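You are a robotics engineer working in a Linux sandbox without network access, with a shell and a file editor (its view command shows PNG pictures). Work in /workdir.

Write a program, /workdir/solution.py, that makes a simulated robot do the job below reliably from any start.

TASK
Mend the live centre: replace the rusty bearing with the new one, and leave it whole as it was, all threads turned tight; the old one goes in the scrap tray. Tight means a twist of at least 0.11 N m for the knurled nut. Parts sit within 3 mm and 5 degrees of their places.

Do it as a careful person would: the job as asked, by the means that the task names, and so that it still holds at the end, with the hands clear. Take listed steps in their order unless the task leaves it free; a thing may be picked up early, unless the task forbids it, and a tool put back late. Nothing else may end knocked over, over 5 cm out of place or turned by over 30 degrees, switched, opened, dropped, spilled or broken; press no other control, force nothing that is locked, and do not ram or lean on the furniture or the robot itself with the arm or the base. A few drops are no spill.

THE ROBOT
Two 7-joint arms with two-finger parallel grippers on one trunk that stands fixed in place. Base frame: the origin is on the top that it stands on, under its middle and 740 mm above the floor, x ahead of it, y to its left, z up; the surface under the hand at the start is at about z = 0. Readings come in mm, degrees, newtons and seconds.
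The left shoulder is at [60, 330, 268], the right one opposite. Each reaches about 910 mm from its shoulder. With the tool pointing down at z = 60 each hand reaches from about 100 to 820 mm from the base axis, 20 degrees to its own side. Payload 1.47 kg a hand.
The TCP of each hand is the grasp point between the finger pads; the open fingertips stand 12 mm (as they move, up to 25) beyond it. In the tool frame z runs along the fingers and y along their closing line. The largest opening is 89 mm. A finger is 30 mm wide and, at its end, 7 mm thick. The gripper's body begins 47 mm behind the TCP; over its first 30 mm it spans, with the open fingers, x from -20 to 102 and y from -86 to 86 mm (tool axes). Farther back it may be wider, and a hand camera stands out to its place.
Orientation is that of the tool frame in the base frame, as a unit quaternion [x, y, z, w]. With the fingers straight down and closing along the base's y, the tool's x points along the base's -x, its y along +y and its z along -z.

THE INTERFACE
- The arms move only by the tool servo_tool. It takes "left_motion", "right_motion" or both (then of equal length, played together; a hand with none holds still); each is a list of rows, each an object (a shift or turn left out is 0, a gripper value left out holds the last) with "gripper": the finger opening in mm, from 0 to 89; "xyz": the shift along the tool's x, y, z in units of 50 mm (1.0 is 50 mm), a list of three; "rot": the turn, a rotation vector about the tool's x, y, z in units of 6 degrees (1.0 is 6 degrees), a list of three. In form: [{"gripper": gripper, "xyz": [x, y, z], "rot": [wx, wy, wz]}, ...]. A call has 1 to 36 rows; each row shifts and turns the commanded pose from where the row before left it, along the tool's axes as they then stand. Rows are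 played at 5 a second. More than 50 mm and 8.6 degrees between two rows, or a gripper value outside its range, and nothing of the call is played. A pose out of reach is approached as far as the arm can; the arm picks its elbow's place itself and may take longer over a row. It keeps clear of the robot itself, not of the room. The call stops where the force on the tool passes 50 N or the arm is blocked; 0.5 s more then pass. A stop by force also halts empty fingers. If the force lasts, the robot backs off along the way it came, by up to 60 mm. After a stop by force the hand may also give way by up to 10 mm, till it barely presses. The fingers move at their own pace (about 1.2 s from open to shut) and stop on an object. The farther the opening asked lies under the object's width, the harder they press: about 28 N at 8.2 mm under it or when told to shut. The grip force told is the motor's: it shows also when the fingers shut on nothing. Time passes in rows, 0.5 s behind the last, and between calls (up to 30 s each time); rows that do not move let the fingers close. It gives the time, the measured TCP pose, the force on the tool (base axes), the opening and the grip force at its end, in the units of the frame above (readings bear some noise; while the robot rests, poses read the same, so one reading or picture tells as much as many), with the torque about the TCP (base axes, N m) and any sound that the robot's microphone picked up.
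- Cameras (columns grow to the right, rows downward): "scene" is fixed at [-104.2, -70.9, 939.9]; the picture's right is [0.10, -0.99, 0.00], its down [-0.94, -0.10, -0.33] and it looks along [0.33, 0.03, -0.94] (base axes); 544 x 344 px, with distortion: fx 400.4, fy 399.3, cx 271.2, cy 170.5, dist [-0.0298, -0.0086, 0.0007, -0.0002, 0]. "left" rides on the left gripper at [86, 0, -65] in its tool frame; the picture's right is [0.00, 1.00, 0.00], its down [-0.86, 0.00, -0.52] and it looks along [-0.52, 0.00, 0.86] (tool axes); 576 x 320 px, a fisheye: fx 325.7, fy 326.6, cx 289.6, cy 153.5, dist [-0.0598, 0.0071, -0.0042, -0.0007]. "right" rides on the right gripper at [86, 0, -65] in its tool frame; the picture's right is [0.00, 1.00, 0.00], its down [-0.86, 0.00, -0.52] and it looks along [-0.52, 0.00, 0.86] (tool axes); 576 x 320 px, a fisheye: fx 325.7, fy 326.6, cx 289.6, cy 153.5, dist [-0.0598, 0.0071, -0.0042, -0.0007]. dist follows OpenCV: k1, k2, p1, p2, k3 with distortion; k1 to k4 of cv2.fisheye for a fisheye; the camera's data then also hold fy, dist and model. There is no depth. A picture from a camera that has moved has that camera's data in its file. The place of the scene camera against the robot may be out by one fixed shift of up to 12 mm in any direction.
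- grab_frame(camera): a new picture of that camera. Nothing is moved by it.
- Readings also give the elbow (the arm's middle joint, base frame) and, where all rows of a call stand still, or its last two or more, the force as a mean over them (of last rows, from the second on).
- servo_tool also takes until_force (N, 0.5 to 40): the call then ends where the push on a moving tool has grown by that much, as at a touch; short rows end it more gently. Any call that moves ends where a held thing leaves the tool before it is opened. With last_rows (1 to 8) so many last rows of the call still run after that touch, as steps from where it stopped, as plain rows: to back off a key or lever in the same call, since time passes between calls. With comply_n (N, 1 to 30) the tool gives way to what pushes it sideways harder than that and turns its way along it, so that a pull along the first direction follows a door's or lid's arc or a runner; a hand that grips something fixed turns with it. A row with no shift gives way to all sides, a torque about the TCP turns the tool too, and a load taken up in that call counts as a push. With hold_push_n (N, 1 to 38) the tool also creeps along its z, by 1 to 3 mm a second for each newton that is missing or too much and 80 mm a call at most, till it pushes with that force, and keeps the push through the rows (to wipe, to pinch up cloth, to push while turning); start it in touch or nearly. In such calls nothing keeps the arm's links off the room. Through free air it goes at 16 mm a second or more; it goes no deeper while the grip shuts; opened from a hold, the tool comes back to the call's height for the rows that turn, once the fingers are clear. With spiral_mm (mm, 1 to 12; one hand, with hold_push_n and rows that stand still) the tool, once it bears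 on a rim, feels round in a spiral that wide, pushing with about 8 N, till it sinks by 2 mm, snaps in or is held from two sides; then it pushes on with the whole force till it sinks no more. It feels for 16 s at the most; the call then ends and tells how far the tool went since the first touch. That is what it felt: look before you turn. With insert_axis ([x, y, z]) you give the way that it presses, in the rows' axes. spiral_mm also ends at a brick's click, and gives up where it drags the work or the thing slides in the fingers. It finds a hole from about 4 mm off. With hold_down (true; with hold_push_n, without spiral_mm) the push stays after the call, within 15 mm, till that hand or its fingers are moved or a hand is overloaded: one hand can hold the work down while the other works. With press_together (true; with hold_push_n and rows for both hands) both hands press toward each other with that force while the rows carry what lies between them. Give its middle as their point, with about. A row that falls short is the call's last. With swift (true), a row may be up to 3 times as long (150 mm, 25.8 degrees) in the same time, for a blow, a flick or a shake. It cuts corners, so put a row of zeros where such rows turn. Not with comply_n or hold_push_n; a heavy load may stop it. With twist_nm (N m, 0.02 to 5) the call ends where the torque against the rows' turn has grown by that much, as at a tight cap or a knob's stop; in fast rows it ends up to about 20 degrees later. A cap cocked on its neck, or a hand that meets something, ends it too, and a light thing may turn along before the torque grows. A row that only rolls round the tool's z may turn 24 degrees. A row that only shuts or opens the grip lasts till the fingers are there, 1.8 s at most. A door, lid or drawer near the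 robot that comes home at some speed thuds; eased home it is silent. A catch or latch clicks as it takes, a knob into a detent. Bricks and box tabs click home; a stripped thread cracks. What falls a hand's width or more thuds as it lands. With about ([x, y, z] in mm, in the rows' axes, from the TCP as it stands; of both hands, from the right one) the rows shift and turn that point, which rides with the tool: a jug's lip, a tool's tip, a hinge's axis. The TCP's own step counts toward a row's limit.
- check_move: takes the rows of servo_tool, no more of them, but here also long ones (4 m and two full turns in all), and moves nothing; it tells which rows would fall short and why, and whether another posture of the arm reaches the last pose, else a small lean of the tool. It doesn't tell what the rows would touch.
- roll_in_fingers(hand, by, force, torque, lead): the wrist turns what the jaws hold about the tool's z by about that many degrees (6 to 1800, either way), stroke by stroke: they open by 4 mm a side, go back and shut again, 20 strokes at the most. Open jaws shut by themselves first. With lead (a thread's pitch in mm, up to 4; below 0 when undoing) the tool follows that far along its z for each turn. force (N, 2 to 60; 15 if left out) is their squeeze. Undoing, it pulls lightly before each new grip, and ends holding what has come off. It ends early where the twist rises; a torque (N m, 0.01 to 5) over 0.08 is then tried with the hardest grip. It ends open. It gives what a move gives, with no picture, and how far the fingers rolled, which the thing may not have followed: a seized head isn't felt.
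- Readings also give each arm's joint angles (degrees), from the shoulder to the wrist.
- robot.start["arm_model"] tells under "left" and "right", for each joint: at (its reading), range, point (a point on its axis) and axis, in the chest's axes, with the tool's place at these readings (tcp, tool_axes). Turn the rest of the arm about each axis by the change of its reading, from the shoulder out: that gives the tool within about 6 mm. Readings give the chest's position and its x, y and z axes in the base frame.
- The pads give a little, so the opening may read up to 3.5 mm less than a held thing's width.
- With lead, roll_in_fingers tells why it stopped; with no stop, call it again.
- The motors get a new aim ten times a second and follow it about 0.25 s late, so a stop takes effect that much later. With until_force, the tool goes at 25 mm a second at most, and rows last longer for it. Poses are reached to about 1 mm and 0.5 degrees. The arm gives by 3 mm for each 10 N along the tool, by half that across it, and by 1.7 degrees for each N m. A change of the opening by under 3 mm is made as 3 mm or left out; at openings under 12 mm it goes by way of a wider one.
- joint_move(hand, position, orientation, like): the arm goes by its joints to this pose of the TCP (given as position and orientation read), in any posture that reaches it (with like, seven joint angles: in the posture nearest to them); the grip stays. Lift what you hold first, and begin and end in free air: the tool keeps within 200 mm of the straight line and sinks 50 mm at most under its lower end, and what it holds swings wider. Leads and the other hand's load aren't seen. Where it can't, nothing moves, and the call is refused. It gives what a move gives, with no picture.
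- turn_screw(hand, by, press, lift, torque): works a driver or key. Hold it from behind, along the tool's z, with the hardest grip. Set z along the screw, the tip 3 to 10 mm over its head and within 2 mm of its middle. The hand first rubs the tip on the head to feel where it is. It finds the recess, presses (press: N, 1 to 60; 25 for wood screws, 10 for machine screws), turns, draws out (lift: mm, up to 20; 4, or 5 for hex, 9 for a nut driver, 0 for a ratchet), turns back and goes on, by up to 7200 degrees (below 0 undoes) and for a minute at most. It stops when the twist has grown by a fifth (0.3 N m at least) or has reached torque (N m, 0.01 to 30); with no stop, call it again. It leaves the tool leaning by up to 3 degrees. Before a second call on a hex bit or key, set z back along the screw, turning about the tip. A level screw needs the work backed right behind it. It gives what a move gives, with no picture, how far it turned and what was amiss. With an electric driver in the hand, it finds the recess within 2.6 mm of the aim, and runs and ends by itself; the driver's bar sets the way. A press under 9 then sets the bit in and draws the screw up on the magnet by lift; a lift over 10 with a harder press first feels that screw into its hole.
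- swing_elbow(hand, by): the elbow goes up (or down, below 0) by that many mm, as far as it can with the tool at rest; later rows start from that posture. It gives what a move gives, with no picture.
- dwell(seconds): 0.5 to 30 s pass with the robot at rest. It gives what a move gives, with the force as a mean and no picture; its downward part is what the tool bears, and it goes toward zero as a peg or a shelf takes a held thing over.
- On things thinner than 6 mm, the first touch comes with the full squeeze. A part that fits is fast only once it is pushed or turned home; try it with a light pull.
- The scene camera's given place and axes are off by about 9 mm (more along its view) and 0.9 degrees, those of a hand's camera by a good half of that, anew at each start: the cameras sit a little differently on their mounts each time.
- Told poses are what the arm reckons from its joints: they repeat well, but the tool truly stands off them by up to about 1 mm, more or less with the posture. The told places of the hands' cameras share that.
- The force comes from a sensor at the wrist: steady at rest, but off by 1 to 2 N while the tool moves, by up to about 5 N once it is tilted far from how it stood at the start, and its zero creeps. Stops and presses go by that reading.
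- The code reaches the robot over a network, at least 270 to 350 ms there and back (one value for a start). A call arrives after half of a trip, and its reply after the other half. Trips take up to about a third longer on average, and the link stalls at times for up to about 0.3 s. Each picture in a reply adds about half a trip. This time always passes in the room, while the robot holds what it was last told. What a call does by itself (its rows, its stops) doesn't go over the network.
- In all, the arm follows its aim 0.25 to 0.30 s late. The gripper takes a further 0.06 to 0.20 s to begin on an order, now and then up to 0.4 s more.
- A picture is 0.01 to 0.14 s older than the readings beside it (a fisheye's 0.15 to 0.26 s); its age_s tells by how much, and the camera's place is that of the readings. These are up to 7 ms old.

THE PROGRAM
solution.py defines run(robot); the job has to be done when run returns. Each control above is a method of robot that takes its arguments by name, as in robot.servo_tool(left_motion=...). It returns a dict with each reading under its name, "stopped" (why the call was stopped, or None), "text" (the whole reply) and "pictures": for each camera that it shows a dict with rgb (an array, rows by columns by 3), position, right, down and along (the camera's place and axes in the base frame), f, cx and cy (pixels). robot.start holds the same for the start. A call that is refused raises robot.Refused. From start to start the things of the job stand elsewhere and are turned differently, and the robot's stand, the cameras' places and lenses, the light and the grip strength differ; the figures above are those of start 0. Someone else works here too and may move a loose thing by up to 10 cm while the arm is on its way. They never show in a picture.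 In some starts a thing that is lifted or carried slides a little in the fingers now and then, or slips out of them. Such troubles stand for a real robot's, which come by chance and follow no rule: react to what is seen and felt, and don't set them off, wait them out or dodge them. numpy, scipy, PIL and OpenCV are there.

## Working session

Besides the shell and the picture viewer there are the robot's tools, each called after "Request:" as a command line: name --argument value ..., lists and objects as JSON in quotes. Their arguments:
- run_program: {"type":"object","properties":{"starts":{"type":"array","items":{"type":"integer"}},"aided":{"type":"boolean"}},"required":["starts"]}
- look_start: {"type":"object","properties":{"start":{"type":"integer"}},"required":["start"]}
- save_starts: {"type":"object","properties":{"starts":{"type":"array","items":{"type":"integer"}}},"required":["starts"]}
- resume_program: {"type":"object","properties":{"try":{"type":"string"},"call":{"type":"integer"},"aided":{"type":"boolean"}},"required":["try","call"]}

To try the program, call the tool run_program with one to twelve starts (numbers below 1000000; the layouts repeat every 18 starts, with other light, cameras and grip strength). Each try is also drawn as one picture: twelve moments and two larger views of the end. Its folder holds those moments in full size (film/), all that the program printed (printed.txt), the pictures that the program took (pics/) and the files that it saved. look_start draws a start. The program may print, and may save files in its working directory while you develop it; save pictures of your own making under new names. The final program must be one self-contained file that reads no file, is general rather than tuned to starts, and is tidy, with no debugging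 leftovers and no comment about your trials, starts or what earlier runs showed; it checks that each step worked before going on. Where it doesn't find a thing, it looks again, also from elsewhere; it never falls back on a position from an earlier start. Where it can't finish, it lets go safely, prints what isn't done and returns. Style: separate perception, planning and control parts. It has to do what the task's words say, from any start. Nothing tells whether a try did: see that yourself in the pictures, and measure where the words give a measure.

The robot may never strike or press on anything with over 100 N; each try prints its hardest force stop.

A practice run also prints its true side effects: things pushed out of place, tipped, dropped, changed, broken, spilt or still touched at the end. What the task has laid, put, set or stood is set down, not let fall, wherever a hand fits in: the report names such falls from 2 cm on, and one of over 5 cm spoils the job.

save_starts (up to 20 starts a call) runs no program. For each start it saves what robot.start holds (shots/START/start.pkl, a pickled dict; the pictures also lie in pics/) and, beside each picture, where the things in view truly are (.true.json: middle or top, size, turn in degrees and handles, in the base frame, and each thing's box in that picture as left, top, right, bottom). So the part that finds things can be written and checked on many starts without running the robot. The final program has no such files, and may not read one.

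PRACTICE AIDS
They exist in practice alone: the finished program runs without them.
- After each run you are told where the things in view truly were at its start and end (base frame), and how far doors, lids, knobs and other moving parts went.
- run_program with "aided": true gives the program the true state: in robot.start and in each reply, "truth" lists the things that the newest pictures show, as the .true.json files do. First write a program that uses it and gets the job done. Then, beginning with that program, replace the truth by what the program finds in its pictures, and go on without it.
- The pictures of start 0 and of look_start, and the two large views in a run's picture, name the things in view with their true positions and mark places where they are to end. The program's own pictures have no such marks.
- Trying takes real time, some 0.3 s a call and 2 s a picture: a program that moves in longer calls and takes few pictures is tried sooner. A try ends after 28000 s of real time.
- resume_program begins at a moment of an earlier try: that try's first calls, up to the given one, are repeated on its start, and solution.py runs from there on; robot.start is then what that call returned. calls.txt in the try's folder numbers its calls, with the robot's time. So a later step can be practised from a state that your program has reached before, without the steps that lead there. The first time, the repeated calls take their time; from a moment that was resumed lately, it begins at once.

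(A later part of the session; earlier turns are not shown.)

```bash
cd /workdir && cat src/d_control.py
```

```text
# ======================================================================================
# Control: moving one arm and feeling with it
# ======================================================================================

class Setback(Exception):
    """A step didn't work, but may be tried again."""


class Slipped(Setback):
    """The held part left the fingers."""


class Arm:
    """One arm. It keeps track of the commanded pose, since the robot takes relative rows only."""
    SIDE_STIFFNESS = 6.5  # N per mm
    STILL = [{}, {}]

    def __init__(self, robot, name):
        self.robot, self.name = robot, name
        self.linkage, self.camera = Linkage(robot.start, name), Camera()
        self.hold = None
        self.parked = False
        self._read(robot.start)
        self._aim = self.tcp, self.axes

    def _read(self, reply):
        self.tcp, self.force, self.torque, self.joints, self.opening = (
            np.array(reply[f'{self.name}_{key}'], float) for key in
            ('position', 'contact_force', 'ft_torque', 'joint angles', 'opening'))
        self.axes = Rotation.from_quat(reply[f'{self.name}_orientation']).as_matrix()

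    @property
    def pose(self):
        return Pose(self.tcp, float(bearing_of(self.axes[:, 0])), math.degrees(math.asin(self.axes[2, 0])))

    @property
    def aimed(self):
        """The commanded pose; under load it differs from the measured one."""
        tcp, axes = self._aim
        return Pose(tcp, float(bearing_of(axes[:, 0])), math.degrees(math.asin(axes[2, 0])))

    @property
    def held_place(self):
        return Place(self.tcp + self.axes @ self.hold.place.middle, self.axes @ self.hold.place.axis)

    @property
    def held_bottom(self):
        return self.held_place.middle[2] - self.hold.part.depth(self.held_place.axis)

    def look(self):
        picture = self.robot.grab_frame(camera=self.name)['pictures'][self.name]
        return View(picture, self.camera, self.tcp, self.axes, float(self.opening), self.hold)

    # ---- rows

    def _rows(self, poses, step, turn_step=8.4):
        """Rows that lead from the commanded pose through the poses in steps of at most this size."""
        (tcp, axes), rows = self._aim, []
        for pose in poses:
            shift, turn = pose.tcp - tcp, Rotation.from_matrix(axes.T @ pose.axes).as_rotvec(degrees=True)
            count = max(1, math.ceil(np.linalg.norm(shift) / step - 1e-6), math.ceil(np.linalg.norm(turn) / turn_step))
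            for _ in range(count):
                rows.append({'xyz': (shift @ axes / count / 50).tolist(), 'rot': (turn / count / 6).tolist()})
                axes = axes @ turn_matrix(turn / count)
            tcp = pose.tcp
        return rows

    def play(self, rows, **options):
        """Play rows and tell whether they were stopped. Raises Slipped if the held part is gone."""
        for first in range(0, len(rows), 36):
            reply = self.robot.servo_tool(**{f'{self.name}_motion': rows[first:first + 36]}, **options)
            self._read(reply)
            tcp, axes = self._aim
            for row in rows[first:first + 36]:
                tcp = tcp + axes @ (50 * np.array(row.get('xyz', (0, 0, 0))))
                axes = axes @ turn_matrix(6 * np.array(row.get('rot', (0, 0, 0))))
            lost_track = reply['stopped'] or np.linalg.norm(tcp - self.tcp) > 12
            self._aim = (self.tcp, self.axes) if lost_track else (tcp, axes)
            if self.hold and ('left the tool' in (reply['stopped'] or '') or self.opening < self.hold.part.width - 7):
                raise Slipped(f'the {self.hold.part.name} slipped out of the fingers')
            if lost_track:
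                return True
        return False

    def _resync(self, share):
        """In free air the measured pose scatters about the commanded one: let the record follow it."""
        tcp, axes = self._aim
        turn = Rotation.from_matrix(axes.T @ self.axes).as_rotvec(degrees=True)
        self._aim = tcp + share * (self.tcp - tcp), axes @ turn_matrix(share * turn)

    # ---- moves in free air

    def can_pass(self, poses):
        """Ask the robot whether it can go through these poses."""
        reply = self.robot.check_move(**{f'{self.name}_motion': self._rows(poses, 1000, 90)[:36]})
        return not any('short' in key for key in reply)

    def follow(self, legs):
        """Go along the legs (lists of poses) with a halt between them; gently when something is held."""
        rows, (start, aim) = [], (self._aim, self._aim)
        for leg in legs:
            if len(leg) > 1 or np.linalg.norm(leg[0].tcp - aim[0]) > 1 or leg is legs[-1]:
                rows += self._rows(leg, 20 if self.hold else 35) + [{}]
                self._aim = aim = leg[-1].tcp, leg[-1].axes
        self._aim = start
        stopped, goal = self.play(rows + [{}]), legs[-1][-1]
        if stopped or np.linalg.norm(self.tcp - goal.tcp) > 6 or np.trace(self.axes.T @ goal.axes) < 2.995:
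            self._resync(1)
            raise Setback(f'the {self.name} hand did not get where it was sent')
        self._resync(0.5)

    def move(self, pose):
        self.follow([[pose]])

    def settle(self, pose, tolerance=0.45):
        """Go to a pose nearby and correct the last fraction of a millimetre."""
        for _ in range(4):
            self.move(pose)
            if level_distance(self.tcp, pose.tcp) < tolerance:
                break

    def assume(self, posture):
        """Go by the joints to a posture, in stages so short that the hand keeps to its arc."""
        start = self.joints
        count = max(1, math.ceil(max(np.abs(posture - start)[:6].max(), abs((posture - start)[[0, 2]].sum())) / 50))
        for joints in np.linspace(start, posture, count + 1)[1:]:
            tcp, axes = self.linkage.forward(joints)
            try:
                self._read(self.robot.joint_move(hand=self.name, position=tcp.tolist(), like=joints.tolist(),
                                                 orientation=Rotation.from_matrix(axes).as_quat().tolist()))
            except self.robot.Refused:
                return
            self._aim = self.tcp, self.axes

    # ---- moves in touch

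    def feel(self, poses, step, turn_step=8.4, **options):
        """Go through the poses where a touch is expected; tells whether the move was stopped."""
        return self.play(self._rows(poses, step, turn_step) + self.STILL, **options)

    def lower(self, distance, step=1.0, force=3.0):
        """Go straight down, or up for a distance below zero, till a touch; tells whether there was one."""
        return self.feel([self.aimed.shifted(-distance * UP)], step, until_force=force)

    def yield_sideways(self, zero):
        """Give way to a level force that has built up since the force read `zero`; returns the shift."""
        shift = (self.force - zero) * (1, 1, 0) / self.SIDE_STIFFNESS
        if np.linalg.norm(shift) < 0.35:
            return np.zeros(3)
        self.feel([self.aimed.shifted(shift)], 1.0)
        return shift

    # ---- fingers

    def open(self, opening):
        self.hold = None
        if abs(self.opening - opening) > 2:
            self.play([{'gripper': float(opening)}, {}])

    def shut_on(self, hold):
        """Shut the fingers with their full squeeze, and check by the opening that they have the part."""
        self.play([{'gripper': max(12.0, hold.part.width - 14.0)}] + self.STILL)
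        if not -4.5 < self.opening - hold.part.width < 2.5:
            found = float(self.opening)
            self.open(approach_opening(hold.part))
            raise Setback(f'the fingers shut to {found:.0f} mm, not on the {hold.part.name}')
        self.hold = hold
```

```bash
cd /workdir && sed -n 1,360p src/e_job.py
```

```text
# ======================================================================================
# The job
# ======================================================================================

SURVEY_HEIGHT = 400
HOVER = 60             # height of the fingertips while the hand looks at a loose part
ABOVE_TIP = TIP_TOP + 9
WELL_SEEN, FAINTLY_SEEN = 0.78, 0.5
SNUG_TORQUE, TIGHT_TORQUE, LEAST_TORQUE = 0.08, 0.20, 0.15


class GiveUp(Exception):
    """The job can't be finished."""


class Job:
    def __init__(self, robot):
        self.robot = robot
        self.arms = [Arm(robot, name) for name in ('left', 'right')]
        self.plan = self.worker = self.active = None
        self.lean = 0.0
        self.lost = {}       # part -> the point where it left the fingers
        self.missed = set()  # parts that the fingers looked for on the spindle in vain
        self.steps = [('find the live centre, the tray and the new bearing', self.survey),
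                      ('measure the spindle', self.measure_spindle),
                      *((f'take off the {part.name}', lambda part=part: self.strip(part)) for part in (NUT, CONE, SEALED, SLEEVE)),
                      ('lay the rusty bearing in the scrap tray', self.scrap),
                      *((f'fit the {part.name}', lambda part=part: self.fit(part)) for part in (NEW, SLEEVE, SEALED, CONE)),
                      ('screw the knurled nut tight', self.fasten),
                      ('see that the rusty bearing lies in the tray', self.check_tray)]

    def run(self):
        try:
            while self.steps:
                self.attempt(*self.steps[0])
                self.steps.pop(0)
        except GiveUp as reason:
            print(f'Stopped: {reason}. Not done: {"; ".join(name for name, _ in self.steps)}.')
        else:
            print('The live centre is mended and the rusty bearing lies in the scrap tray.')
        finally:
            self.withdraw()

    def attempt(self, name, step, tries=8):
        """Each step starts from what is known to be where, so it can simply be tried again."""
        for _ in range(tries):
            try:
                return step()
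            except (Setback, self.robot.Refused) as setback:
                print(f'Trying to {name}: {setback}.')
                self.back_off(isinstance(setback, Slipped))
        raise GiveUp(f'could not {name}')

    def back_off(self, slipped):
        """After a setback: note a lost part, and rise clear of whatever the hand is at."""
        arm = self.active
        if arm is None:
            return
        if slipped:
            part = arm.hold.part
            self.lost[part] = arm.held_place.middle
            self.plan.loose.pop(part, None)
            arm.open(approach_opening(part))
        try:
            self.rise(arm)
        except Slipped:
            self.back_off(True)
        except Setback as setback:
            print(f'Backing off: {setback}.')

    def rise(self, arm):
        """Straight up till fingers and held part are above the spindle, if near it, else above the loose parts."""
        lowest = min(arm.tcp[2] - finger_reach(arm.opening), arm.held_bottom if arm.hold else math.inf)
        height = ABOVE_TIP if level_distance(arm.tcp, self.plan.stand.middle) < 70 else HOVER
        if lowest < height - 3:
            if arm.hold and arm.lower(lowest - height, step=4, force=20):
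                part = arm.hold.part
                arm.open(approach_opening(part))
                self.lost[part] = arm.tcp
                return self.rise(arm)
            arm.move(arm.aimed if arm.hold else arm.aimed.shifted((height - lowest) * UP))

    def withdraw(self):
        """Leave with empty hands, clear of everything."""
        arm = self.active
        for _ in range(3):
            try:
                if arm and arm.hold:
                    self.lay_aside(arm)
                if arm:
                    self.rise(arm)
                    self.lift_high(arm)
                return
            except (Setback, GiveUp, self.robot.Refused) as setback:
                self.back_off(isinstance(setback, Slipped))

    # ---- getting about

    def other(self, arm):
        return self.arms[1 - self.arms.index(arm)]

    def go(self, arm, poses, above=0.0):
        """Travel to the first of the poses that the robot can get to, stopping `above` it. Returns that pose."""
        self.use(arm)
        for pose in poses:
            stop = pose.shifted(above * UP)
            for legs, _ in zip(self.plan.routes(arm.linkage, arm.aimed, stop, float(arm.opening), arm.hold), range(3)):
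                if arm.can_pass([*legs[0], *legs[1], stop, pose]):
                    arm.follow(legs)
                    return pose
        raise Setback(f'the {arm.name} hand finds no way to where it is needed')

    def lift_high(self, arm):
        """Bring the hand up over everything on the bench."""
        if arm.tcp[2] < 340:
            offset = (arm.tcp - arm.linkage.shoulder) * (1, 1, 0)
            swing, radius = float(bearing_of(offset)), np.clip(np.linalg.norm(offset), 300, 480)
            self.go(arm, [Pose(at_height(arm.linkage.shoulder + radius * direction(swing + aside), 380), swing + aside)
                          for aside in (0, -25 * arm.linkage.inward, 25 * arm.linkage.inward)])

    def use(self, arm):
        """Make this the arm that moves: the other one is parked out of its way."""
        if arm is self.active:
            return
        idle = self.other(arm)
        if not idle.parked:
            if idle is self.active:
                self.lift_high(idle)
            swing = idle.linkage.inward * float(bearing_of(idle.tcp - idle.linkage.shoulder))
            idle.assume(idle.linkage.parked_posture(self.plan.parking_swing(idle.linkage, swing)))
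            idle.parked = True
        if arm.parked:
            swing = arm.linkage.inward * float(bearing_of(arm.tcp - arm.linkage.shoulder))
            arm.assume(arm.linkage.working_posture(max(swing, -30)))
            arm.parked = False
        self.active = arm

    def arm_for(self, point, preferred):
        """The preferred arm if it reaches a thing lying at this point, else the one that does best."""
        def slack(arm):
            return min(arm.linkage.slack_above(point, height) for height in (25, 85))

        return preferred if slack(preferred) > 3 else max(self.arms, key=slack)

    def view_of(self, arm, target, height, heading=None):
        self.go(arm, self.plan.viewpoints(arm.linkage, arm.pose, target, height, heading, float(arm.opening)))
        return arm.look()

    # ---- finding things

    def survey(self):
        """Look round from above with both hands, map the bench and choose the arm that does the work."""
        bench, views = BenchMap(), []
        for arm in self.arms:
            arm.open(FULL_OPENING)
            views += self.look_round(arm, arm.pose.at_height(SURVEY_HEIGHT))
        for view in views:
            bench.add(view)
        plate, plate_score = bench.find_rectangle(views, 'grey', PLATE_TOP, PLATE_SIZE)
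        tray, tray_score = bench.find_rectangle(views, 'red', TRAY_TOP / 2, TRAY_SIZE)
        if min(plate_score, tray_score) < 0.45:
            for arm in self.arms:
                arm.move(arm.pose.shifted(40 * unit((arm.linkage.shoulder - arm.tcp) * (1, 1, 0)) * (level_distance(arm.tcp, arm.linkage.shoulder) > 300)))
            raise Setback('the live centre or the tray is not in sight')
        self.plan = Planner(bench, Stand(plate.middle, plate.angle), tray, [arm.linkage for arm in self.arms])
        place, quality = best_of(self.sight(view, NEW) for view in views)
        if quality > WELL_SEEN:
            self.plan.loose[NEW] = place
        else:
            self.lost[NEW] = plate.middle
        able = [arm for arm in self.arms if self.plan.working_lean(arm.linkage) is not None]
        if not able:
            raise GiveUp('neither hand has room at the spindle')
        self.worker = min(able, key=lambda arm: abs(level_distance(arm.linkage.shoulder, plate.middle) - 430))

    @staticmethod
    def look_round(arm, pose):
        """Pictures all round, taken while the hand turns on the spot."""
        outward = float(bearing_of(pose.tcp - arm.linkage.shoulder))
        sense = 1 if arm.linkage.twist(arm.tcp, arm.pose.heading) > 0 else -1
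        arm.move(replace(pose, heading=arm.pose.heading))
        views = []
        for twist in (120, 60, 0, -60, -120):
            arm.follow([arm.linkage.sweep(arm.aimed, Pose(pose.tcp, outward + sense * twist), 2)])
            views.append(arm.look())
        return views

    def measure_spindle(self):
        """Look at the stand from several sides, and fit its place together with the mount of the camera."""
        arm, plan, sightings = self.worker, self.plan, []
        outward = float(bearing_of(plan.stand.middle - arm.linkage.shoulder))
        sense = 1 if arm.linkage.twist(arm.tcp, arm.pose.heading) > 0 else -1
        for height, twist in ((260, 110), (260, 0), (260, -110), (150, -110), (150, -40), (150, 110), (150, 40)):
            view = self.view_of(arm, plan.stand.middle, height, outward + sense * twist)
            seen, quality = align_stand(view, plan.stand, plan.stack, 16)
            if quality > 0.4:
                sightings.append((view, seen))
                plan.stand = Stand(at_height(np.median([s.middle for _, s in sightings], 0), 0), seen.angle)
        if len(sightings) < 4:
            raise Setback('the live centre was not recognised from close by')
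        plan.stand, quality = calibrate(arm.camera, sightings, plan.stack)
        self.lean = plan.working_lean(arm.linkage)
        if quality < 0.5 or self.lean is None:
            raise Setback('the pictures of the live centre do not agree')

    def sight(self, view, part, axes=(UP,), **where):
        return find_lying(view, part, self.plan.floors(**where), self.plan.stand, self.plan.stack, axes)

    def spot(self, view, part, **where):
        """The likeliest place of a loose part in a picture, upright or not, and its quality."""
        place, quality = self.sight(view, part, **where)
        if quality < 0.88:
            other, other_quality = self.sight(view, part, resting_axes(part), **where)
            if other_quality > quality + 0.06:
                return other, other_quality
        return place, quality

    def inspect(self, part, point):
        """Look closely at the point, from two sides unless the part plainly stands there. Returns place and quality."""
        arm = self.arm_for(point, self.active)
        views = [self.view_of(arm, point, 150)]
        place, quality = self.spot(views[0], part, near=point, within=45)
        if quality < FAINTLY_SEEN or quality > 0.88 and place.tilt < 3:
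            return place, quality
        twist = arm.linkage.twist(arm.tcp, arm.pose.heading)
        views.append(self.view_of(arm, place.middle, 150, arm.pose.heading - math.copysign(100, twist)))
        starts = [place, self.spot(views[1], part, near=point, within=45)[0]]
        return best_of(fit_lying(views, part, start, TUMBLED_SPREAD, self.plan.stand) for start in starts if start)

    def search_views(self, point):
        """Pictures of the bench in a widening search about a point."""
        for height in (200, 300):
            arm = self.arm_for(point, self.active)
            outward = float(bearing_of(point - arm.linkage.shoulder))
            for twist in sorted((-120, 0, 120), key=lambda t: abs(t - arm.linkage.twist(arm.tcp, arm.pose.heading))):
                yield self.view_of(arm, point, height, outward + twist)
        for arm in (self.active, self.other(self.active)):
            for swing in (45, -10):
                tcp = at_height(arm.linkage.shoulder + 360 * direction(arm.linkage.inward * swing), SURVEY_HEIGHT)
                if self.plan.over_bench(tcp, 90):
                    pose = self.go(arm, [Pose(tcp, arm.linkage.inward * swing)])
                    yield from self.look_round(arm, pose)

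    def search_bench(self, part, point):
        """The place of a part on the bench, or None. A doubtful find counts only once the search is over."""
        finds = []
        for view in self.search_views(point):
            guess, quality = self.spot(view, part)
            if quality > FAINTLY_SEEN + 0.1 and all(level_distance(guess.middle, old) > 25 for old, _ in finds):
                try:
                    finds.append((guess.middle, self.inspect(part, guess.middle)))
                except Setback:
                    finds.append((guess.middle, (None, 0.0)))
                if finds[-1][1][1] > WELL_SEEN:
                    break
        place, quality = best_of(fit for _, fit in finds)
        return place if quality > FAINTLY_SEEN + 0.1 else None

    def find(self, part):
        """Find a part that is not where it was known to be: on the spindle or anywhere on the bench."""
        plan, point = self.plan, self.lost[part]
        self.active.open(FULL_OPENING)
        if part in plan.stack:
            plan.stack.remove(part)
        by_spindle = level_distance(point, plan.stand.middle) < 25
        on_shaft = by_spindle and part not in self.missed and self.see_on_shaft(part)
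        place = None if on_shaft else self.search_bench(part, point)
        if place:
            plan.loose[part] = place
        elif by_spindle:
            plan.stack.append(part)
        else:
            raise Setback(f'the {part.name} is nowhere to be seen')
        self.missed.discard(part)
        del self.lost[part]

    def see_on_shaft(self, part):
        """The place of the part on the spindle if it is seen there, else None. Bare steel can pass for the spindle itself."""
        arm, stand = self.worker, self.plan.stand
        place, quality = find_on_shaft(self.view_of(arm, stand.middle, 165), part, stand)
        return place if quality > (0.62 if part.colour == 'steel' else 0.35) else None

    def find_tray(self, arm):
        """See where the tray is now; it may have been moved."""
        plan = self.plan
        for height, turn in ((170, None), (260, 0), (260, 120), (260, -120)):
            heading = None if turn is None else float(bearing_of(plan.tray.middle - arm.linkage.shoulder)) + turn
            view = self.view_of(arm, plan.tray.middle, height, heading)
            tray, score = plan.bench.find_rectangle([view], 'red', TRAY_TOP / 2, TRAY_SIZE, near=plan.tray.middle)
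            if score > 0.3:
                plan.tray = tray
            if score > 0.55:
                return
        raise Setback('the tray is not in sight')

    # ---- taking and laying

    def pick(self, part, preferred):
        """Take a loose part off the bench, with the preferred arm if it reaches. Returns the arm."""
        plan, pose = self.plan, None
        for _ in range(5):
            place = plan.loose[part]
            arm = self.arm_for(place.middle, preferred)
            if pose is None or arm is not self.active:
                self.use(arm)
                arm.open(approach_opening(part))
                poses = plan.grasps(arm.linkage, arm.pose, part, place, self.lean if arm is self.worker else 0.0)
                pose = self.go(arm, poses, above=HOVER)
            seen = self.see_again(arm.look(), part, place)
            if seen is None:
                self.lost[part] = plan.loose.pop(part).middle
                raise Setback(f'the {part.name} is no longer where it was')
            plan.loose[part] = seen
            if level_distance(seen.middle, place.middle) > 10:
                pose = None
                continue
            pose = plan.grasp_pose(part, seen, pose.heading, pose.lean)
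            arm.settle(pose.shifted((part.depth(seen.axis) + part.depth(-seen.axis) + 5) * UP), tolerance=0.7)
            if arm.lower(arm.aimed.tcp[2] - pose.tcp[2], step=2.5, force=5) and arm.tcp[2] > pose.tcp[2] + 2.5:
                raise Setback(f'the fingers met something on their way to the {part.name}')
            arm.shut_on(plan.hold_from(part, seen, arm.pose))
            del plan.loose[part]
            arm.hold, _ = learn_hold(arm.look(), arm.hold, plan.stand)
            self.rise(arm)
            return arm
        raise Setback(f'the {part.name} does not stay put')

    def see_again(self, view, part, place):
        """A fresh fix of a part that was last seen at this place."""
        if place.tilt >= 8:
            seen, quality = fit_lying([view], part, place, (2, 2, 1, 2, 2, 2), self.plan.stand)
            return seen if quality > FAINTLY_SEEN - 0.1 else None
        for within, least in ((10, FAINTLY_SEEN + 0.1), (160, WELL_SEEN)):
            seen, quality = self.sight(view, part, near=place.middle, within=within)
            if quality > least:
                return seen
        return None

    def check_hold(self, arm):
        """See how the part sits in the fingers now. Returns the picture."""
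        view = arm.look()
        hold, quality = find_in_hand(view, arm.hold, self.plan.stand)
        if quality > 0.3:
            arm.hold = hold
        return view

    def set_down(self, arm, pose):
        """Lower the held part from above the pose till it bears on the floor, let go and rise."""
        floor = (pose.tcp + pose.axes @ arm.hold.place.middle)[2] - arm.hold.part.depth(pose.axes @ arm.hold.place.axis)
        self.check_hold(arm)
        part = arm.hold.part
        touched = arm.lower(arm.held_bottom - floor - 10, step=5, force=5) or arm.lower(16)
        if arm.held_bottom > floor + 4:
            self.check_hold(arm)
        if not touched or arm.held_bottom > floor + (6 if abs(pose.lean) < 25 else 18):
            self.plan.blocked.append(arm.held_place.middle)
            raise Setback(f'the {part.name} did not come down on a free floor')
        place = Place(at_height(arm.held_place.middle, floor + part.height / 2), UP)
```

```bash
cd /workdir && sed -n 360,685p src/e_job.py
```

```text
        place = Place(at_height(arm.held_place.middle, floor + part.height / 2), UP)
        upright = arm.held_place.tilt < 10
        arm.open(approach_opening(part))
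        self.lost[part] = place.middle
        self.rise(arm)
        seen = self.see_again(arm.look(), part, place) if upright else None
        if seen:
            self.plan.loose[part] = seen
            del self.lost[part]

    def lay_aside(self, arm, taker=None, near=None):
        """Set the held part on a free spot of the mat that the taker, by default the worker, reaches."""
        near = self.plan.stand.middle if near is None else near
        poses = self.plan.free_layings(arm.linkage, arm.pose, arm.hold, [(taker or self.worker).linkage], near)
        self.set_down(arm, self.go(arm, poses, above=HOVER))

    def grip_on_spindle(self, arm, hold):
        """Shut the fingers on a part of the stack. They centre on it, which tells where the axis lies along their closing line."""
        zero, stand = arm.force, self.plan.stand
        arm.shut_on(hold)
        arm.yield_sideways(zero)
        closing = direction(arm.pose.heading + 90)
        self.plan.stand = replace(stand, middle=stand.middle + 0.4 * closing * np.clip((arm.tcp - stand.middle) @ closing, -1.5, 1.5))

    def lift_off(self, part):
        """Take the topmost part off the spindle."""
        arm, plan = self.worker, self.plan
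        self.use(arm)
        arm.open(approach_opening(part))
        hold = grasp_hold(part, self.lean)
        pose = self.go(arm, plan.spindle_poses(arm.linkage, arm.pose, hold, part.seat), above=ABOVE_TIP + 6 - part.seat)
        place, quality = find_on_shaft(arm.look(), part, plan.stand)
        if quality > FAINTLY_SEEN and place.middle[2] - part.height / 2 > part.seat + (2.5 if part is NUT else 6):
            pose = hold.pose_for(at_height(plan.stand.middle, place.middle[2]), pose.heading, pose.lean)
        arm.settle(pose.at_height(arm.aimed.tcp[2]))
        if arm.lower(arm.aimed.tcp[2] - pose.tcp[2], step=4, force=6) and arm.tcp[2] > pose.tcp[2] + 2.5:
            self.lost[part] = plan.stand.middle
            raise Setback(f'the fingers met something on their way to the {part.name}')
        zero = arm.force
        try:
            self.grip_on_spindle(arm, hold)
        except Setback:
            self.lost[part] = plan.stand.middle
            self.missed.add(part)
            raise
        if part is NUT:
            self.unscrew(arm, pose.tcp[2] - hold.pose_for(NUT.seated(plan.stand.middle).middle, 0, self.lean).tcp[2])
        arm.hold, _ = learn_hold(arm.look(), arm.hold, plan.stand)
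        plan.stack.remove(part)
        for _ in range(5):
            if not arm.lower(arm.held_bottom - ABOVE_TIP, step=4, force=14):
                return
            arm.yield_sideways(zero)
        plan.stack.append(part)
        arm.open(approach_opening(part))
        raise Setback(f'the {part.name} sticks on the spindle')

    def in_hand(self, part, preferred):
        """Get the part into a hand from wherever it is. Returns the arm."""
        arm = self.active
        if arm.hold and arm.hold.part is not part:
            self.lay_aside(arm)
        if arm.hold:
            return arm
        if part in self.lost:
            self.find(part)
        if part in self.plan.stack:
            self.lift_off(part)
            return self.worker
        return self.pick(part, preferred)

    def bring_to_worker(self, part):
        """Get the part into the worker's hand, held so that it can go on the spindle."""
        for _ in range(5):
            arm = self.in_hand(part, self.worker)
            self.check_hold(arm)
            if arm is self.worker and self.holds_well(arm):
                return
            self.lay_aside(arm)
        raise Setback(f'the {part.name} does not come to sit well in the fingers')

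    def holds_well(self, arm):
        part = arm.hold.part
        offset = arm.hold.place.middle - grasp_hold(part, self.lean).place.middle
        return abs(arm.hold.upright_lean - self.lean) < 4 and abs(offset[0]) < 5 and -3 < offset[2] < 0.45 * min(part.height, 20)

    # ---- the steps

    def strip(self, part):
        """Take a part off the spindle and see it standing on the mat, out of the way."""
        plan = self.plan
        for _ in range(4):
            if part in self.lost:
                self.find(part)
            place = plan.loose.get(part)
            if place and place.tilt < 8 and level_distance(place.middle, plan.stand.middle) > 60 + part.radius:
                return
            self.lay_aside(self.in_hand(part, self.worker))
        raise Setback(f'the {part.name} does not come to stand on the mat')

    def scrap(self):
        """Set the rusty bearing down in the tray, by way of the mat and the other arm if need be."""
        plan = self.plan
        for _ in range(4):
            taker = self.tray_arm()
            arm = self.in_hand(RUSTY, taker)
            if arm is taker:
                self.find_tray(arm)
                poses = plan.tray_layings(arm.linkage, arm.pose, arm.hold)
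                if poses:
                    pose = self.go(arm, poses, above=HOVER)
                    tray, score = plan.bench.find_rectangle([arm.look()], 'red', TRAY_TOP / 2, TRAY_SIZE, near=plan.tray.middle)
                    if score < 0.2 or tray.distance(arm.held_place.middle) > -RUSTY.radius - 4:
                        continue
                    self.set_down(arm, pose)
                    if RUSTY in self.lost:
                        self.find(RUSTY)
                    if self.in_tray():
                        return
                    continue
            self.lay_aside(arm, taker=self.tray_arm(), near=(plan.stand.middle + plan.tray.middle) / 2)
        raise Setback('the rusty bearing does not come to lie in the tray')

    def tray_arm(self):
        """The arm that reaches well into the tray, the worker if it does."""
        tray = self.plan.tray
        spots = tray.middle + grid(around(40, 5), around(40, 5), [0])
        spots = spots[tray.distance(spots) < -RUSTY.radius - 20]
        slack = {arm: np.minimum(arm.linkage.slack_above(spots, 30), arm.linkage.slack_above(spots, 90)).max() for arm in self.arms}
        return self.worker if slack[self.worker] > 12 else max(slack, key=slack.get)

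    def in_tray(self):
        place = self.plan.loose.get(RUSTY)
        return place is not None and place.middle[2] < TRAY_TOP and self.plan.tray.distance(place.middle) < -10

    def check_tray(self):
        arm = self.active
        arm.open(FULL_OPENING)
        self.find_tray(self.arm_for(self.plan.tray.middle, arm))
        place, quality = self.sight(self.active.look(), RUSTY, near=self.plan.tray.middle, within=90)
        if quality > FAINTLY_SEEN:
            self.plan.loose[RUSTY] = place
        else:
            self.plan.loose.pop(RUSTY, None)
            self.lost[RUSTY] = self.plan.tray.middle
            self.find(RUSTY)
        if not self.in_tray():
            self.scrap()

    def line_up(self, part):
        """Hold the part upright just over the tip of the spindle, both measured in the same picture."""
        arm, plan = self.worker, self.plan
        self.bring_to_worker(part)
        pose = self.go(arm, plan.spindle_poses(arm.linkage, arm.pose, arm.hold, part.seat), above=ABOVE_TIP - part.seat)
        view = self.check_hold(arm)
        if not self.holds_well(arm):
            raise Setback(f'the {part.name} has shifted in the fingers')
        seen, quality = align_stand(view, plan.stand, plan.stack, 2)
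        ahead = direction(pose.heading)
        axis = plan.stand.middle + 0.5 * (quality > 0.4) * ahead * ((seen.middle - plan.stand.middle) @ ahead)
        arm.settle(arm.hold.pose_for(at_height(axis, TIP_TOP + 5 + part.height / 2), pose.heading, arm.hold.upright_lean))

    def thread_on(self, arm, depth):
        """Lower the held part along the spindle till its underside bears at about this height. Where it
        catches on an edge, lean on that and give way sideways; on a flat, try a little to each side."""
        zero, home, part = arm.force, arm.aimed, arm.hold.part
        nudges = (size * direction(home.heading + angle) for size in (1.8, 3.4) for angle in (0.0, 180, 90, 270))
        for _ in range(20):
            before = arm.held_bottom
            touched = arm.lower(before - depth + 4, step=1.5, force=5)
            if arm.held_bottom > depth + 1.5 or not touched:
                self.check_hold(arm)
            if arm.held_bottom < depth + 1.5:
                if touched:
                    return
                break
            caught_at = arm.held_bottom
            arm.feel([arm.aimed.shifted(-1.5 * UP)], 1)
            if np.any(arm.yield_sideways(zero)) or arm.held_bottom < caught_at - 0.8 or caught_at < before - 5:
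                arm.feel([arm.aimed.at_height(arm.tcp[2] + 0.5)], 1)
                continue
            nudge = next(nudges, None)
            if nudge is None or abs(arm.hold.upright_lean - home.lean) > 9:
                break
            arm.feel([arm.aimed.shifted(3.5 * UP), home.shifted(nudge).at_height(arm.aimed.tcp[2] + 3.5)], 1.5)
        self.rise(arm)
        self.lay_aside(arm)
        raise Setback(f'the {part.name} does not go down the spindle')

    def fit(self, part):
        arm = self.worker
        self.line_up(part)
        self.thread_on(arm, part.seat)
        arm.open(approach_opening(part))
        self.plan.stack.append(part)
        self.rise(arm)
        place, quality = find_on_shaft(arm.look(), part, self.plan.stand)
        if quality > WELL_SEEN and place.middle[2] - part.height / 2 > part.seat + 6:
            raise Setback(f'the {part.name} is not down on its seat')

    # ---- the nut

    def nut_pose(self, heading, rise):
        """The pose that holds the nut when it stands this far above its seat."""
        return grasp_hold(NUT, self.lean).pose_for(NUT.seated(self.plan.stand.middle).middle + rise * UP, heading, self.lean)

    def turn_nut(self, arm, turn, turn_step=8.4, **options):
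        """Turn the held nut about the spindle (anticlockwise above zero), following the thread.
        Returns how far the hand turned, and whether it was stopped."""
        start, before = arm.aimed, arm.pose.heading
        middle = start.tcp + start.axes @ arm.hold.place.middle
        shares = np.linspace(0, turn, math.ceil(abs(turn) / min(turn_step, 8.0)) + 1)[1:]
        stopped = arm.feel([arm.hold.pose_for(middle + share / 360 * THREAD_PITCH * UP, start.heading + share, start.lean)
                            for share in shares], 5, **options)
        return turn / 2 + wrap(arm.pose.heading - before - turn / 2), stopped

    def regrip_nut(self, arm, heading, rise):
        arm.open(NUT.width + 9)
        goal = self.nut_pose(heading, rise)
        turn = arm.linkage.twist(goal.tcp, heading) - arm.linkage.twist(arm.tcp, arm.aimed.heading)
        arm.follow([[self.nut_pose(heading - left, rise) for left in np.linspace(turn, 0, math.ceil(abs(turn) / 8) + 2)[1:]]])
        self.grip_on_spindle(arm, grasp_hold(NUT, self.lean))

    def nut_is_caught(self, arm):
        """A light pull tells whether the thread holds the nut."""
        start = arm.aimed
        caught = arm.lower(-4, force=4.5)
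        if caught:
            arm.feel([start], 2)
        return caught

    def nut_window(self, arm):
        window = self.plan.spindle_window(arm.linkage, NUT, self.lean)
        return window[0], window[-1]

    def unscrew(self, arm, rise):
        """Turn the nut off stroke by stroke; it ends held and free."""
        first, last = self.nut_window(arm)
        while rise < THREAD_LENGTH + 3 * THREAD_PITCH:
            if rise > THREAD_LENGTH - 2 * THREAD_PITCH and not self.nut_is_caught(arm):
                return
            if wrap(arm.pose.heading - (first + last) / 2) > (first - last) / 2 + 10:
                self.regrip_nut(arm, first, min(rise, THREAD_LENGTH))
            turned, _ = self.turn_nut(arm, last - first)
            rise += max(turned, 20) / 360 * THREAD_PITCH
        arm.open(approach_opening(NUT))
        raise Setback('the nut does not come off')

    def fasten(self):
        """Start the nut on its thread, run it down and turn it tight."""
        arm, plan = self.worker, self.plan
        if NUT not in plan.stack or NUT in self.lost:
            self.line_up(NUT)
            self.thread_on(arm, NUT.seat + THREAD_LENGTH - 0.3)
            arm.feel([arm.aimed.shifted(-1.0 * UP)], 1)
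            plan.stack.append(NUT)
            rise = float(THREAD_LENGTH)
        else:
            rise = self.nut_rise()
            arm.open(approach_opening(NUT))
            pose = self.go(arm, plan.spindle_poses(arm.linkage, arm.pose, grasp_hold(NUT, self.lean), NUT.seat + rise), above=25)
            arm.lower(25, step=2.5, force=6)
            arm.shut_on(grasp_hold(NUT, self.lean))
        try:
            self.run_down(arm, rise)
            torque = self.tighten(arm)
        finally:
            arm.open(NUT.width + 12)
        self.rise(arm)
        rise = self.nut_rise()
        if torque < LEAST_TORQUE or rise > 2.5:
            raise Setback(f'the nut took {torque:.2f} N m and stands {rise:.1f} mm above its seat')
        print(f'The nut was turned tight with {torque:.2f} N m.')

    def nut_rise(self):
        """How far the nut is seen to stand above its seat."""
        place = self.see_on_shaft(NUT) or self.see_on_shaft(NUT)
        if place is None:
            self.lost[NUT] = self.plan.stand.middle
            raise Setback('the nut is not seen on the spindle')
        return float(np.clip(place.middle[2] - NUT.height / 2 - NUT.seat, 0, THREAD_LENGTH + 3))

    def run_down(self, arm, rise):
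        """Turn the nut down its thread till it is snug."""
        first, last = self.nut_window(arm)
        caught, total = False, 0.0
        while total < (THREAD_LENGTH / THREAD_PITCH + 3) * 360:
            turn = (first - last) / 2 - wrap(arm.pose.heading - (first + last) / 2)
            turned, stopped = self.turn_nut(arm, min(turn, -5), twist_nm=SNUG_TORQUE)
            total -= min(turned, -20)
            rise = max(0.0, rise + turned / 360 * THREAD_PITCH)
            if stopped and rise < 2 * THREAD_PITCH:
                return
            if not caught and total > 170:
                caught = self.nut_is_caught(arm)
                if not caught:
                    rise = THREAD_LENGTH
                    arm.lower(7)
                    arm.feel([arm.aimed.shifted(-1.0 * UP)], 1)
                    if total > 900:
                        self.lost[NUT] = self.plan.stand.middle
                        raise Setback('the nut does not catch its thread')
                    self.turn_nut(arm, last - first)
                    continue
            self.regrip_nut(arm, last, rise)
        raise Setback('the nut does not come snug')

    def tighten(self, arm):
        """Turn on in small steps, reading the torque at rest after each. Returns the highest reading."""
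        first, last = self.nut_window(arm)
        best = 0.0
        for _ in range(3):
            self.regrip_nut(arm, min(last, (first + last) / 2 + 30), 0.0)
            zero = arm.torque[2]
            for _ in range(20):
                self.turn_nut(arm, -3 if best < 0.1 else -1.5)
                best = max(best, float(arm.torque[2] - zero))
                if best >= TIGHT_TORQUE:
                    return best
            if best >= LEAST_TORQUE:
                break
        return best


def run(robot):
    Job(robot).run()
```

```bash
cd /workdir && cat dev/x1.py; cat dev/hooks.py; cat dev/lg.sh; cat dev/ed.py; cat runs/019_start6/printed.txt | head -80
```

```text
def run(robot):
    st=pickle.load(open('/workdir/shots/6/start.pkl','rb')) if os.path.exists('/workdir/shots/6/start.pkl') else None
    class J: plan=None
    _T['job']=J
    global Linkage
    Linkage=lambda *a:None
    r=Spy(robot); arm=Arm(r,'left'); part=SEALED; hold=grasp_hold(part,0.); arm.hold=hold
    home=arm.pose; seatz=102.4
    def truth():
        rep=robot.grab_frame(camera='left'); t=rep['truth']; t=t['things'] if isinstance(t,dict) else t
        return [(x['centre'],x['tilt']) for x in t if x['name']==part.name]
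    def reset():
        arm.feel([home.at_height(arm.aimed.tcp[2]+1)],1)
        arm.lower(arm.aimed.tcp[2]-seatz+1,step=3,force=10); arm.open(46); arm.move(home.at_height(seatz+.5)); arm.shut_on(hold); arm.lower(arm.aimed.tcp[2]-home.tcp[2],step=4,force=20)
    arm.lower(45,step=1.5,force=5); home=replace(home,tcp=at_height(arm.tcp,home.tcp[2])); reset()
    def cue():
        zero=arm.force
        for k in range(8):
            if not arm.lower(arm.tcp[2]-112,step=1.25,force=3): return k
            arm.feel([arm.aimed.shifted(-1.2*UP)],1); f=(arm.force-zero); s=np.linalg.norm(f[:2]); print('     f',f)
            if s<.6: return 'flat'
            arm.feel([arm.aimed.shifted(unit(f*(1,1,0))*.8).at_height(arm.tcp[2]+.6)],1)
        return 'many'
    def comply():
        return arm.feel([arm.aimed.at_height(112)],1.25,until_force=5,comply_n=1)
    def spiral():
        arm.lower(arm.tcp[2]-118,step=1.25,force=3)
        if arm.tcp[2]<119: return 'free'
        rep=r.servo_tool(left_motion=[{},{}],hold_push_n=4,spiral_mm=4); arm._read(rep); arm._aim=arm.tcp,arm.axes; return rep['text'].split('\n')[-3:]
    for f in (cue,comply,spiral):
        for d,a in ((1.3,0),(1.3,180),(2,0),(2,90),(2,180),(2.8,0),(2.8,270)):
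            try:
                arm.settle(home.shifted(d*direction(home.heading+a)))
                res=f(); print(f.__name__,d,a,'->',res,'z',arm.tcp[2].round(1),'off',(arm.tcp-home.tcp)[:2],'F',arm.force,'l',round(arm.pose.lean,1),truth())
                reset()
            except Exception as e: print(f.__name__,d,a,'EXC',e); return


# ---------------------------------------------------------------- practice hooks
import pickle, time, traceback, os
np.set_printoptions(suppress=True, linewidth=220, precision=1)
_log=open('log.txt','w'); _T={'t':0,'n':0,'truth':{},'calls':0}
_print=print
def L(*a):
    _log.write(f"[{_T['t']:.0f} c{_T['calls']}] "+' '.join(str(x) for x in a)+'\n'); _log.flush()
def print(*a):
    _print(f"[{_T['t']:.0f} c{_T['calls']}]",*a); L('!!',*a)
def fmt(x):
    if isinstance(x,Place): return f"P{x.middle}t{x.tilt:.0f}@{bearing_of(x.axis):.0f}"
    if isinstance(x,Pose): return f"{x.tcp}h{wrap(x.heading):.0f}l{x.lean:.0f}"
    if isinstance(x,Hold): return f"H{x.place.middle}u{x.upright_lean:.1f}"+(f"s{x.sight.middle}u{Hold(x.part,x.sight).upright_lean:.1f}" if x.sight else '')
    if isinstance(x,(Stand,Rectangle)): return f"{x.middle}a{x.angle:.1f}"
    if isinstance(x,(Part,Arm)): return x.name
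    if isinstance(x,View): return f"v{x.n}"
    if isinstance(x,(float,np.floating)): return f"{x:.2f}"
    if isinstance(x,(tuple,list)): return '('+' '.join(fmt(y) for y in x[:3])+')'
    if isinstance(x,(np.ndarray,int,bool,str,np.bool_)) or x is None: return str(x)
    return '.'
class Spy:
    def __init__(s,r): s.r=r; s.start=r.start; s.Refused=r.Refused; s.last=r.start
    def __getattr__(s,k):
        def f(**a):
            _T['calls']+=1
            rep=getattr(s.r,k)(**a)
            if 'left_position' in rep: s.last=rep; _T['t']=rep['t']
            tr=rep.get('truth')
            if tr and k=='grab_frame':
                for t in (tr['things'] if isinstance(tr,dict) else tr): _T['truth'][t['name']]=t
            if k=='grab_frame':
                _T['n']+=1; p=dict(rep['pictures'][a['camera']]); _T['pend']={'pic':p,'truth':tr,'last':{k:v for k,v in s.last.items() if k not in('pictures','arm_model','truth','text')}}
            elif k=='check_move':
                if any('short' in x for x in rep): L('   check:',rep['text'].split('\n')[0][:200])
            else:
                h=a.get('hand') or [x for x in a if x.endswith('_motion')][0][:-7]
                R=Rotation.from_quat(rep[h+'_orientation']).as_matrix()
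                L('    ',k[:5],h[0],len(a.get(h+'_motion',[])),{x:v for x,v in a.items() if x in('until_force','twist_nm')} or '',np.array(rep[h+'_position']),f"h{bearing_of(R[:,0]):.0f} l{np.degrees(np.arcsin(R[2,0])):.1f} F",np.array(rep[h+'_contact_force']),'Tz',rep[h+'_ft_torque'][2],'op',rep[h+'_opening'],'q',np.round(rep[h+'_joint angles']).astype(int),(rep['stopped'] or '')[:50],[l for l in rep['text'].split('\n') if not l.startswith(('t:','left','right','chest','stopped','truth'))] or '')
            return rep
        return f
_look=Arm.look
def look(s):
    v=_look(s); v.n=_T['n']; d=_T['pend']; d['mount']=s.camera.mount.copy(); d['mat']=s.camera.mat_colour.copy(); d['hand']=s.name; d['t']=_T['t']; d['call']=_T['calls']
    d['hold']=s.hold and (s.hold.part.name,s.hold.place.middle,s.hold.place.axis); d['sight']=s.hold and s.hold.sight and (s.hold.sight.middle,s.hold.sight.axis)
    pl=_T['job'].plan
    if pl: d['stand']=(pl.stand.middle,pl.stand.angle); d['stack']=[p.name for p in pl.stack]; d['tray']=(pl.tray.middle,pl.tray.angle)
    d['pic']['rgb']=None; pickle.dump(d,open(f'v{v.n:03d}.pkl','wb')); return v
Arm.look=look
def _wrap(owner,name,enter=False):
    g=globals(); f=getattr(owner,name) if owner else g[name]
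    def w(*a,**k):
        args=a[1:] if owner else a
        if enter: L('>',name,*[fmt(x) for x in args])
        t=time.process_time(); r=f(*a,**k)
        if not enter:
            part=next((x.part if isinstance(x,Hold) else x for x in args if isinstance(x,(Part,Hold))),None); tr=part and _T['truth'].get(part.name)
            L('  =',name,*[fmt(x) for x in args if isinstance(x,(View,Part,str))],'->',fmt(r),(f"TRUE{tr['centre']}t{tr['tilt']}"+(f"inhand{(np.array(tr['centre'])-args[0].tcp)@args[0].axes}" if name in('find_in_hand','learn_hold') else '')) if tr else '',f'{time.process_time()-t:.1f}s')
        return r
    setattr(owner,name,w) if owner else g.__setitem__(name,w)
for n in('align_stand','calibrate','find_lying','find_on_shaft','find_in_hand','learn_hold'): _wrap(None,n)
_wrap(BenchMap,'find_rectangle')
for n in('inspect','nut_window','nut_is_caught','tighten','nut_rise'): _wrap(Job,n)
for n in('attempt','find','pick','set_down','lay_aside','lift_off','line_up','thread_on','unscrew','run_down','find_tray','withdraw'): _wrap(Job,n,True)
def run(robot):
    job=_T['job']=Job(Spy(robot))
    try: job.run()
    except Exception: _print(traceback.format_exc()[-1500:]); L(traceback.format_exc())
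    L('END mount',[a.camera.mount for a in job.arms],'cpu',time.process_time())
#!/bin/bash
# lg.sh run from_call to_call [grep]
awk -v a=$2 -v b=$3 '{match($0,/ c[0-9]+\]/); c=substr($0,RSTART+2,RLENGTH-3)+0; if(c>=a&&c<=b)print}' /workdir/runs/$1*/log.txt | grep -E "${4:-.}" | sed -E 's/ q \[[^]]*\]//; s/^\[[0-9]+ //; s/ +/ /g; s/\[ /[/g; s/until_force/uf/; s/stopped in row ([0-9]+) \([a-z ]*\): the/STOP\1/; s/ [0-9.]+s$//; s/servo //' | cut -c1-${W:-170}
def sub(f,a,b,cnt=1):
    f='/workdir/'+f; s=open(f).read(); assert s.count(a)>=1,(f,a); open(f,'w').write(s.replace(a,b) if cnt==0 else s.replace(a,b,cnt))
def between(f,a,b,new):
    f='/workdir/'+f; s=open(f).read(); i=s.index(a); j=s.index(b,i) if b else len(s); open(f,'w').write(s[:i]+new+s[j:])
A,B,C,D,E=('src/'+n+'.py' for n in ('a_model','b_perception','c_planning','d_control','e_job'))
[749 c11]      f [-1.1  1.2  3.1]
[754 c14]      f [-0.2 -0.1  0.1]
[754 c14] cue 1.3 0 -> flat z 122.0 off [-0.6 -0.1] F [ 0.8  0.6 -0.5] l 0.1 [([225.0, -160.0, 101.0], 0)]
[780 c25]      f [ 1.8 -2.3  0.7]
[786 c27] cue 1.3 180 -> 1 z 111.4 off [-0.1  0.4] F [ 1.   0.7 -0.6] l 0.0 [([225.0, -160.0, 90.0], 0)]
[807 c36]      f [0.  1.5 2.9]
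[812 c39]      f [-0.6  1.1  2.4]
[817 c42]      f [ 0.3  0.  -0.1]
[817 c42] cue 2 0 -> flat z 123.7 off [-0.4  0.2] F [ 1.3  0.7 -0.7] l -0.2 [([225.0, -160.0, 101.0], 0)]
[843 c53]      f [-0.9 -0.9  2.2]
[848 c56]      f [-2.1 -1.1  2.6]
[854 c59]      f [-0.8  0.8  2.7]
[859 c61] cue 2 90 -> 3 z 112.0 off [-0.2 -0.3] F [ 1.5  0.2 -0.7] l -0.2 [([225.0, -160.0, 91.0], 0)]
[882 c71]      f [ 0.7 -4.1 -0.5]
[887 c73] cue 2 180 -> 1 z 111.4 off [-0.4  0.3] F [ 1.8 -0.2 -0.2] l 0.4 [([225.0, -160.0, 90.0], 0)]
[912 c85]      f [-1.2  3.1  3.4]
[917 c88]      f [ 0.1  0.6 -0.1]
[923 c91]      f [-0.2  0.4  3. ]
[923 c91] cue 2.8 0 -> flat z 125.0 off [ 1.1 -1.1] F [1.1 0.9 2.5] l -0.1 [([227.0, -162.0, 104.0], 0)]
[949 c103]      f [ 0.1 -0.2  2.9]
[949 c103] cue 2.8 270 -> flat z 125.4 off [-2.1 -1.7] F [1.7 0.1 2.5] l 0.2 [([223.0, -162.0, 104.0], 0)]
[971 c111] comply 1.3 0 -> True z 122.2 off [ 0.3 -1. ] F [ 1.8  0.  -0.6] l -0.1 [([225.0, -161.0, 102.0], 13)]
[994 c120] comply 1.3 180 -> False z 112.9 off [-0.6  1.5] F [ 1.5  0.2 -0.3] l -0.2 [([225.0, -160.0, 108.0], 11)]
[1016 c128] comply 2 0 -> False z 112.4 off [ 0.  -1.6] F [1.3 1.  0. ] l -0.3 [([226.0, -162.0, 106.0], 11)]
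[1043 c139] comply 2 90 -> False z 112.8 off [2.5 0.7] F [ 1.5  0.1 -0.1] l -0.3 [([228.0, -160.0, 108.0], 10)]
[1065 c147] comply 2 180 -> False z 113.8 off [-0.7  2.2] F [ 1.6  0.1 -0.3] l -0.3 [([225.0, -158.0, 109.0], 10)]
[1087 c155] comply 2.8 0 -> False z 113.9 off [ 0.7 -2.2] F [1.5 0.6 0. ] l -0.3 [([226.0, -162.0, 108.0], 10)]
[1108 c163] comply 2.8 270 -> False z 113.6 off [-2.6 -0.4] F [ 1.8  0.3 -0.1] l -0.1 [([223.0, -162.0, 108.0], 9)]
[1134 c174] spiral 1.3 0 -> free z 117.5 off [ 0.5 -1.7] F [ 1.4  0.1 -0.3] l -0.1 [([226.0, -163.0, 114.0], 13)]
[1160 c185] spiral 1.3 180 -> free z 117.6 off [-0.7  0.8] F [ 1.6 -0.1 -0.1] l -0.2 [([225.0, -159.0, 114.0], 13)]
[1187 c196] spiral 2 0 -> free z 117.7 off [ 0.8 -1.8] F [ 1.4 -0.2 -0.1] l 0.1 [([226.0, -163.0, 113.0], 12)]
[1208 c204] spiral 2 90 -> free z 118.2 off [1.4 0.9] F [ 1.4 -0.2 -0.2] l -0.1 [([227.0, -160.0, 114.0], 12)]
[1234 c215] spiral 2 180 -> free z 117.9 off [-1.   1.9] F [ 1.3 -0.3  0. ] l 0.0 [([225.0, -159.0, 113.0], 12)]
[1261 c224] spiral 2.8 0 -> ['chest position: [0.3, 0.1, 268.0]', 'chest axes: [[1.0, 0.0, 0.0], [0.0, 1.0, 0.0], [0.0, 0.0, 1.0]]', 'stopped in row 2 (left hand): it sank and bears again, or is held from two sides; the commanded pose is now the measured one'] z 104.9 off [0. 0.] F [ 2.1 -1.2 -0.6] l 0.1 [([225.0, -161.0, 101.0], 11)]
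[1286 c235] spiral 2.8 270 -> free z 117.8 off [-2.8 -0.9] F [ 1.7 -0.4  0. ] l 0.3 [([223.0, -161.0, 112.0], 10)]
```

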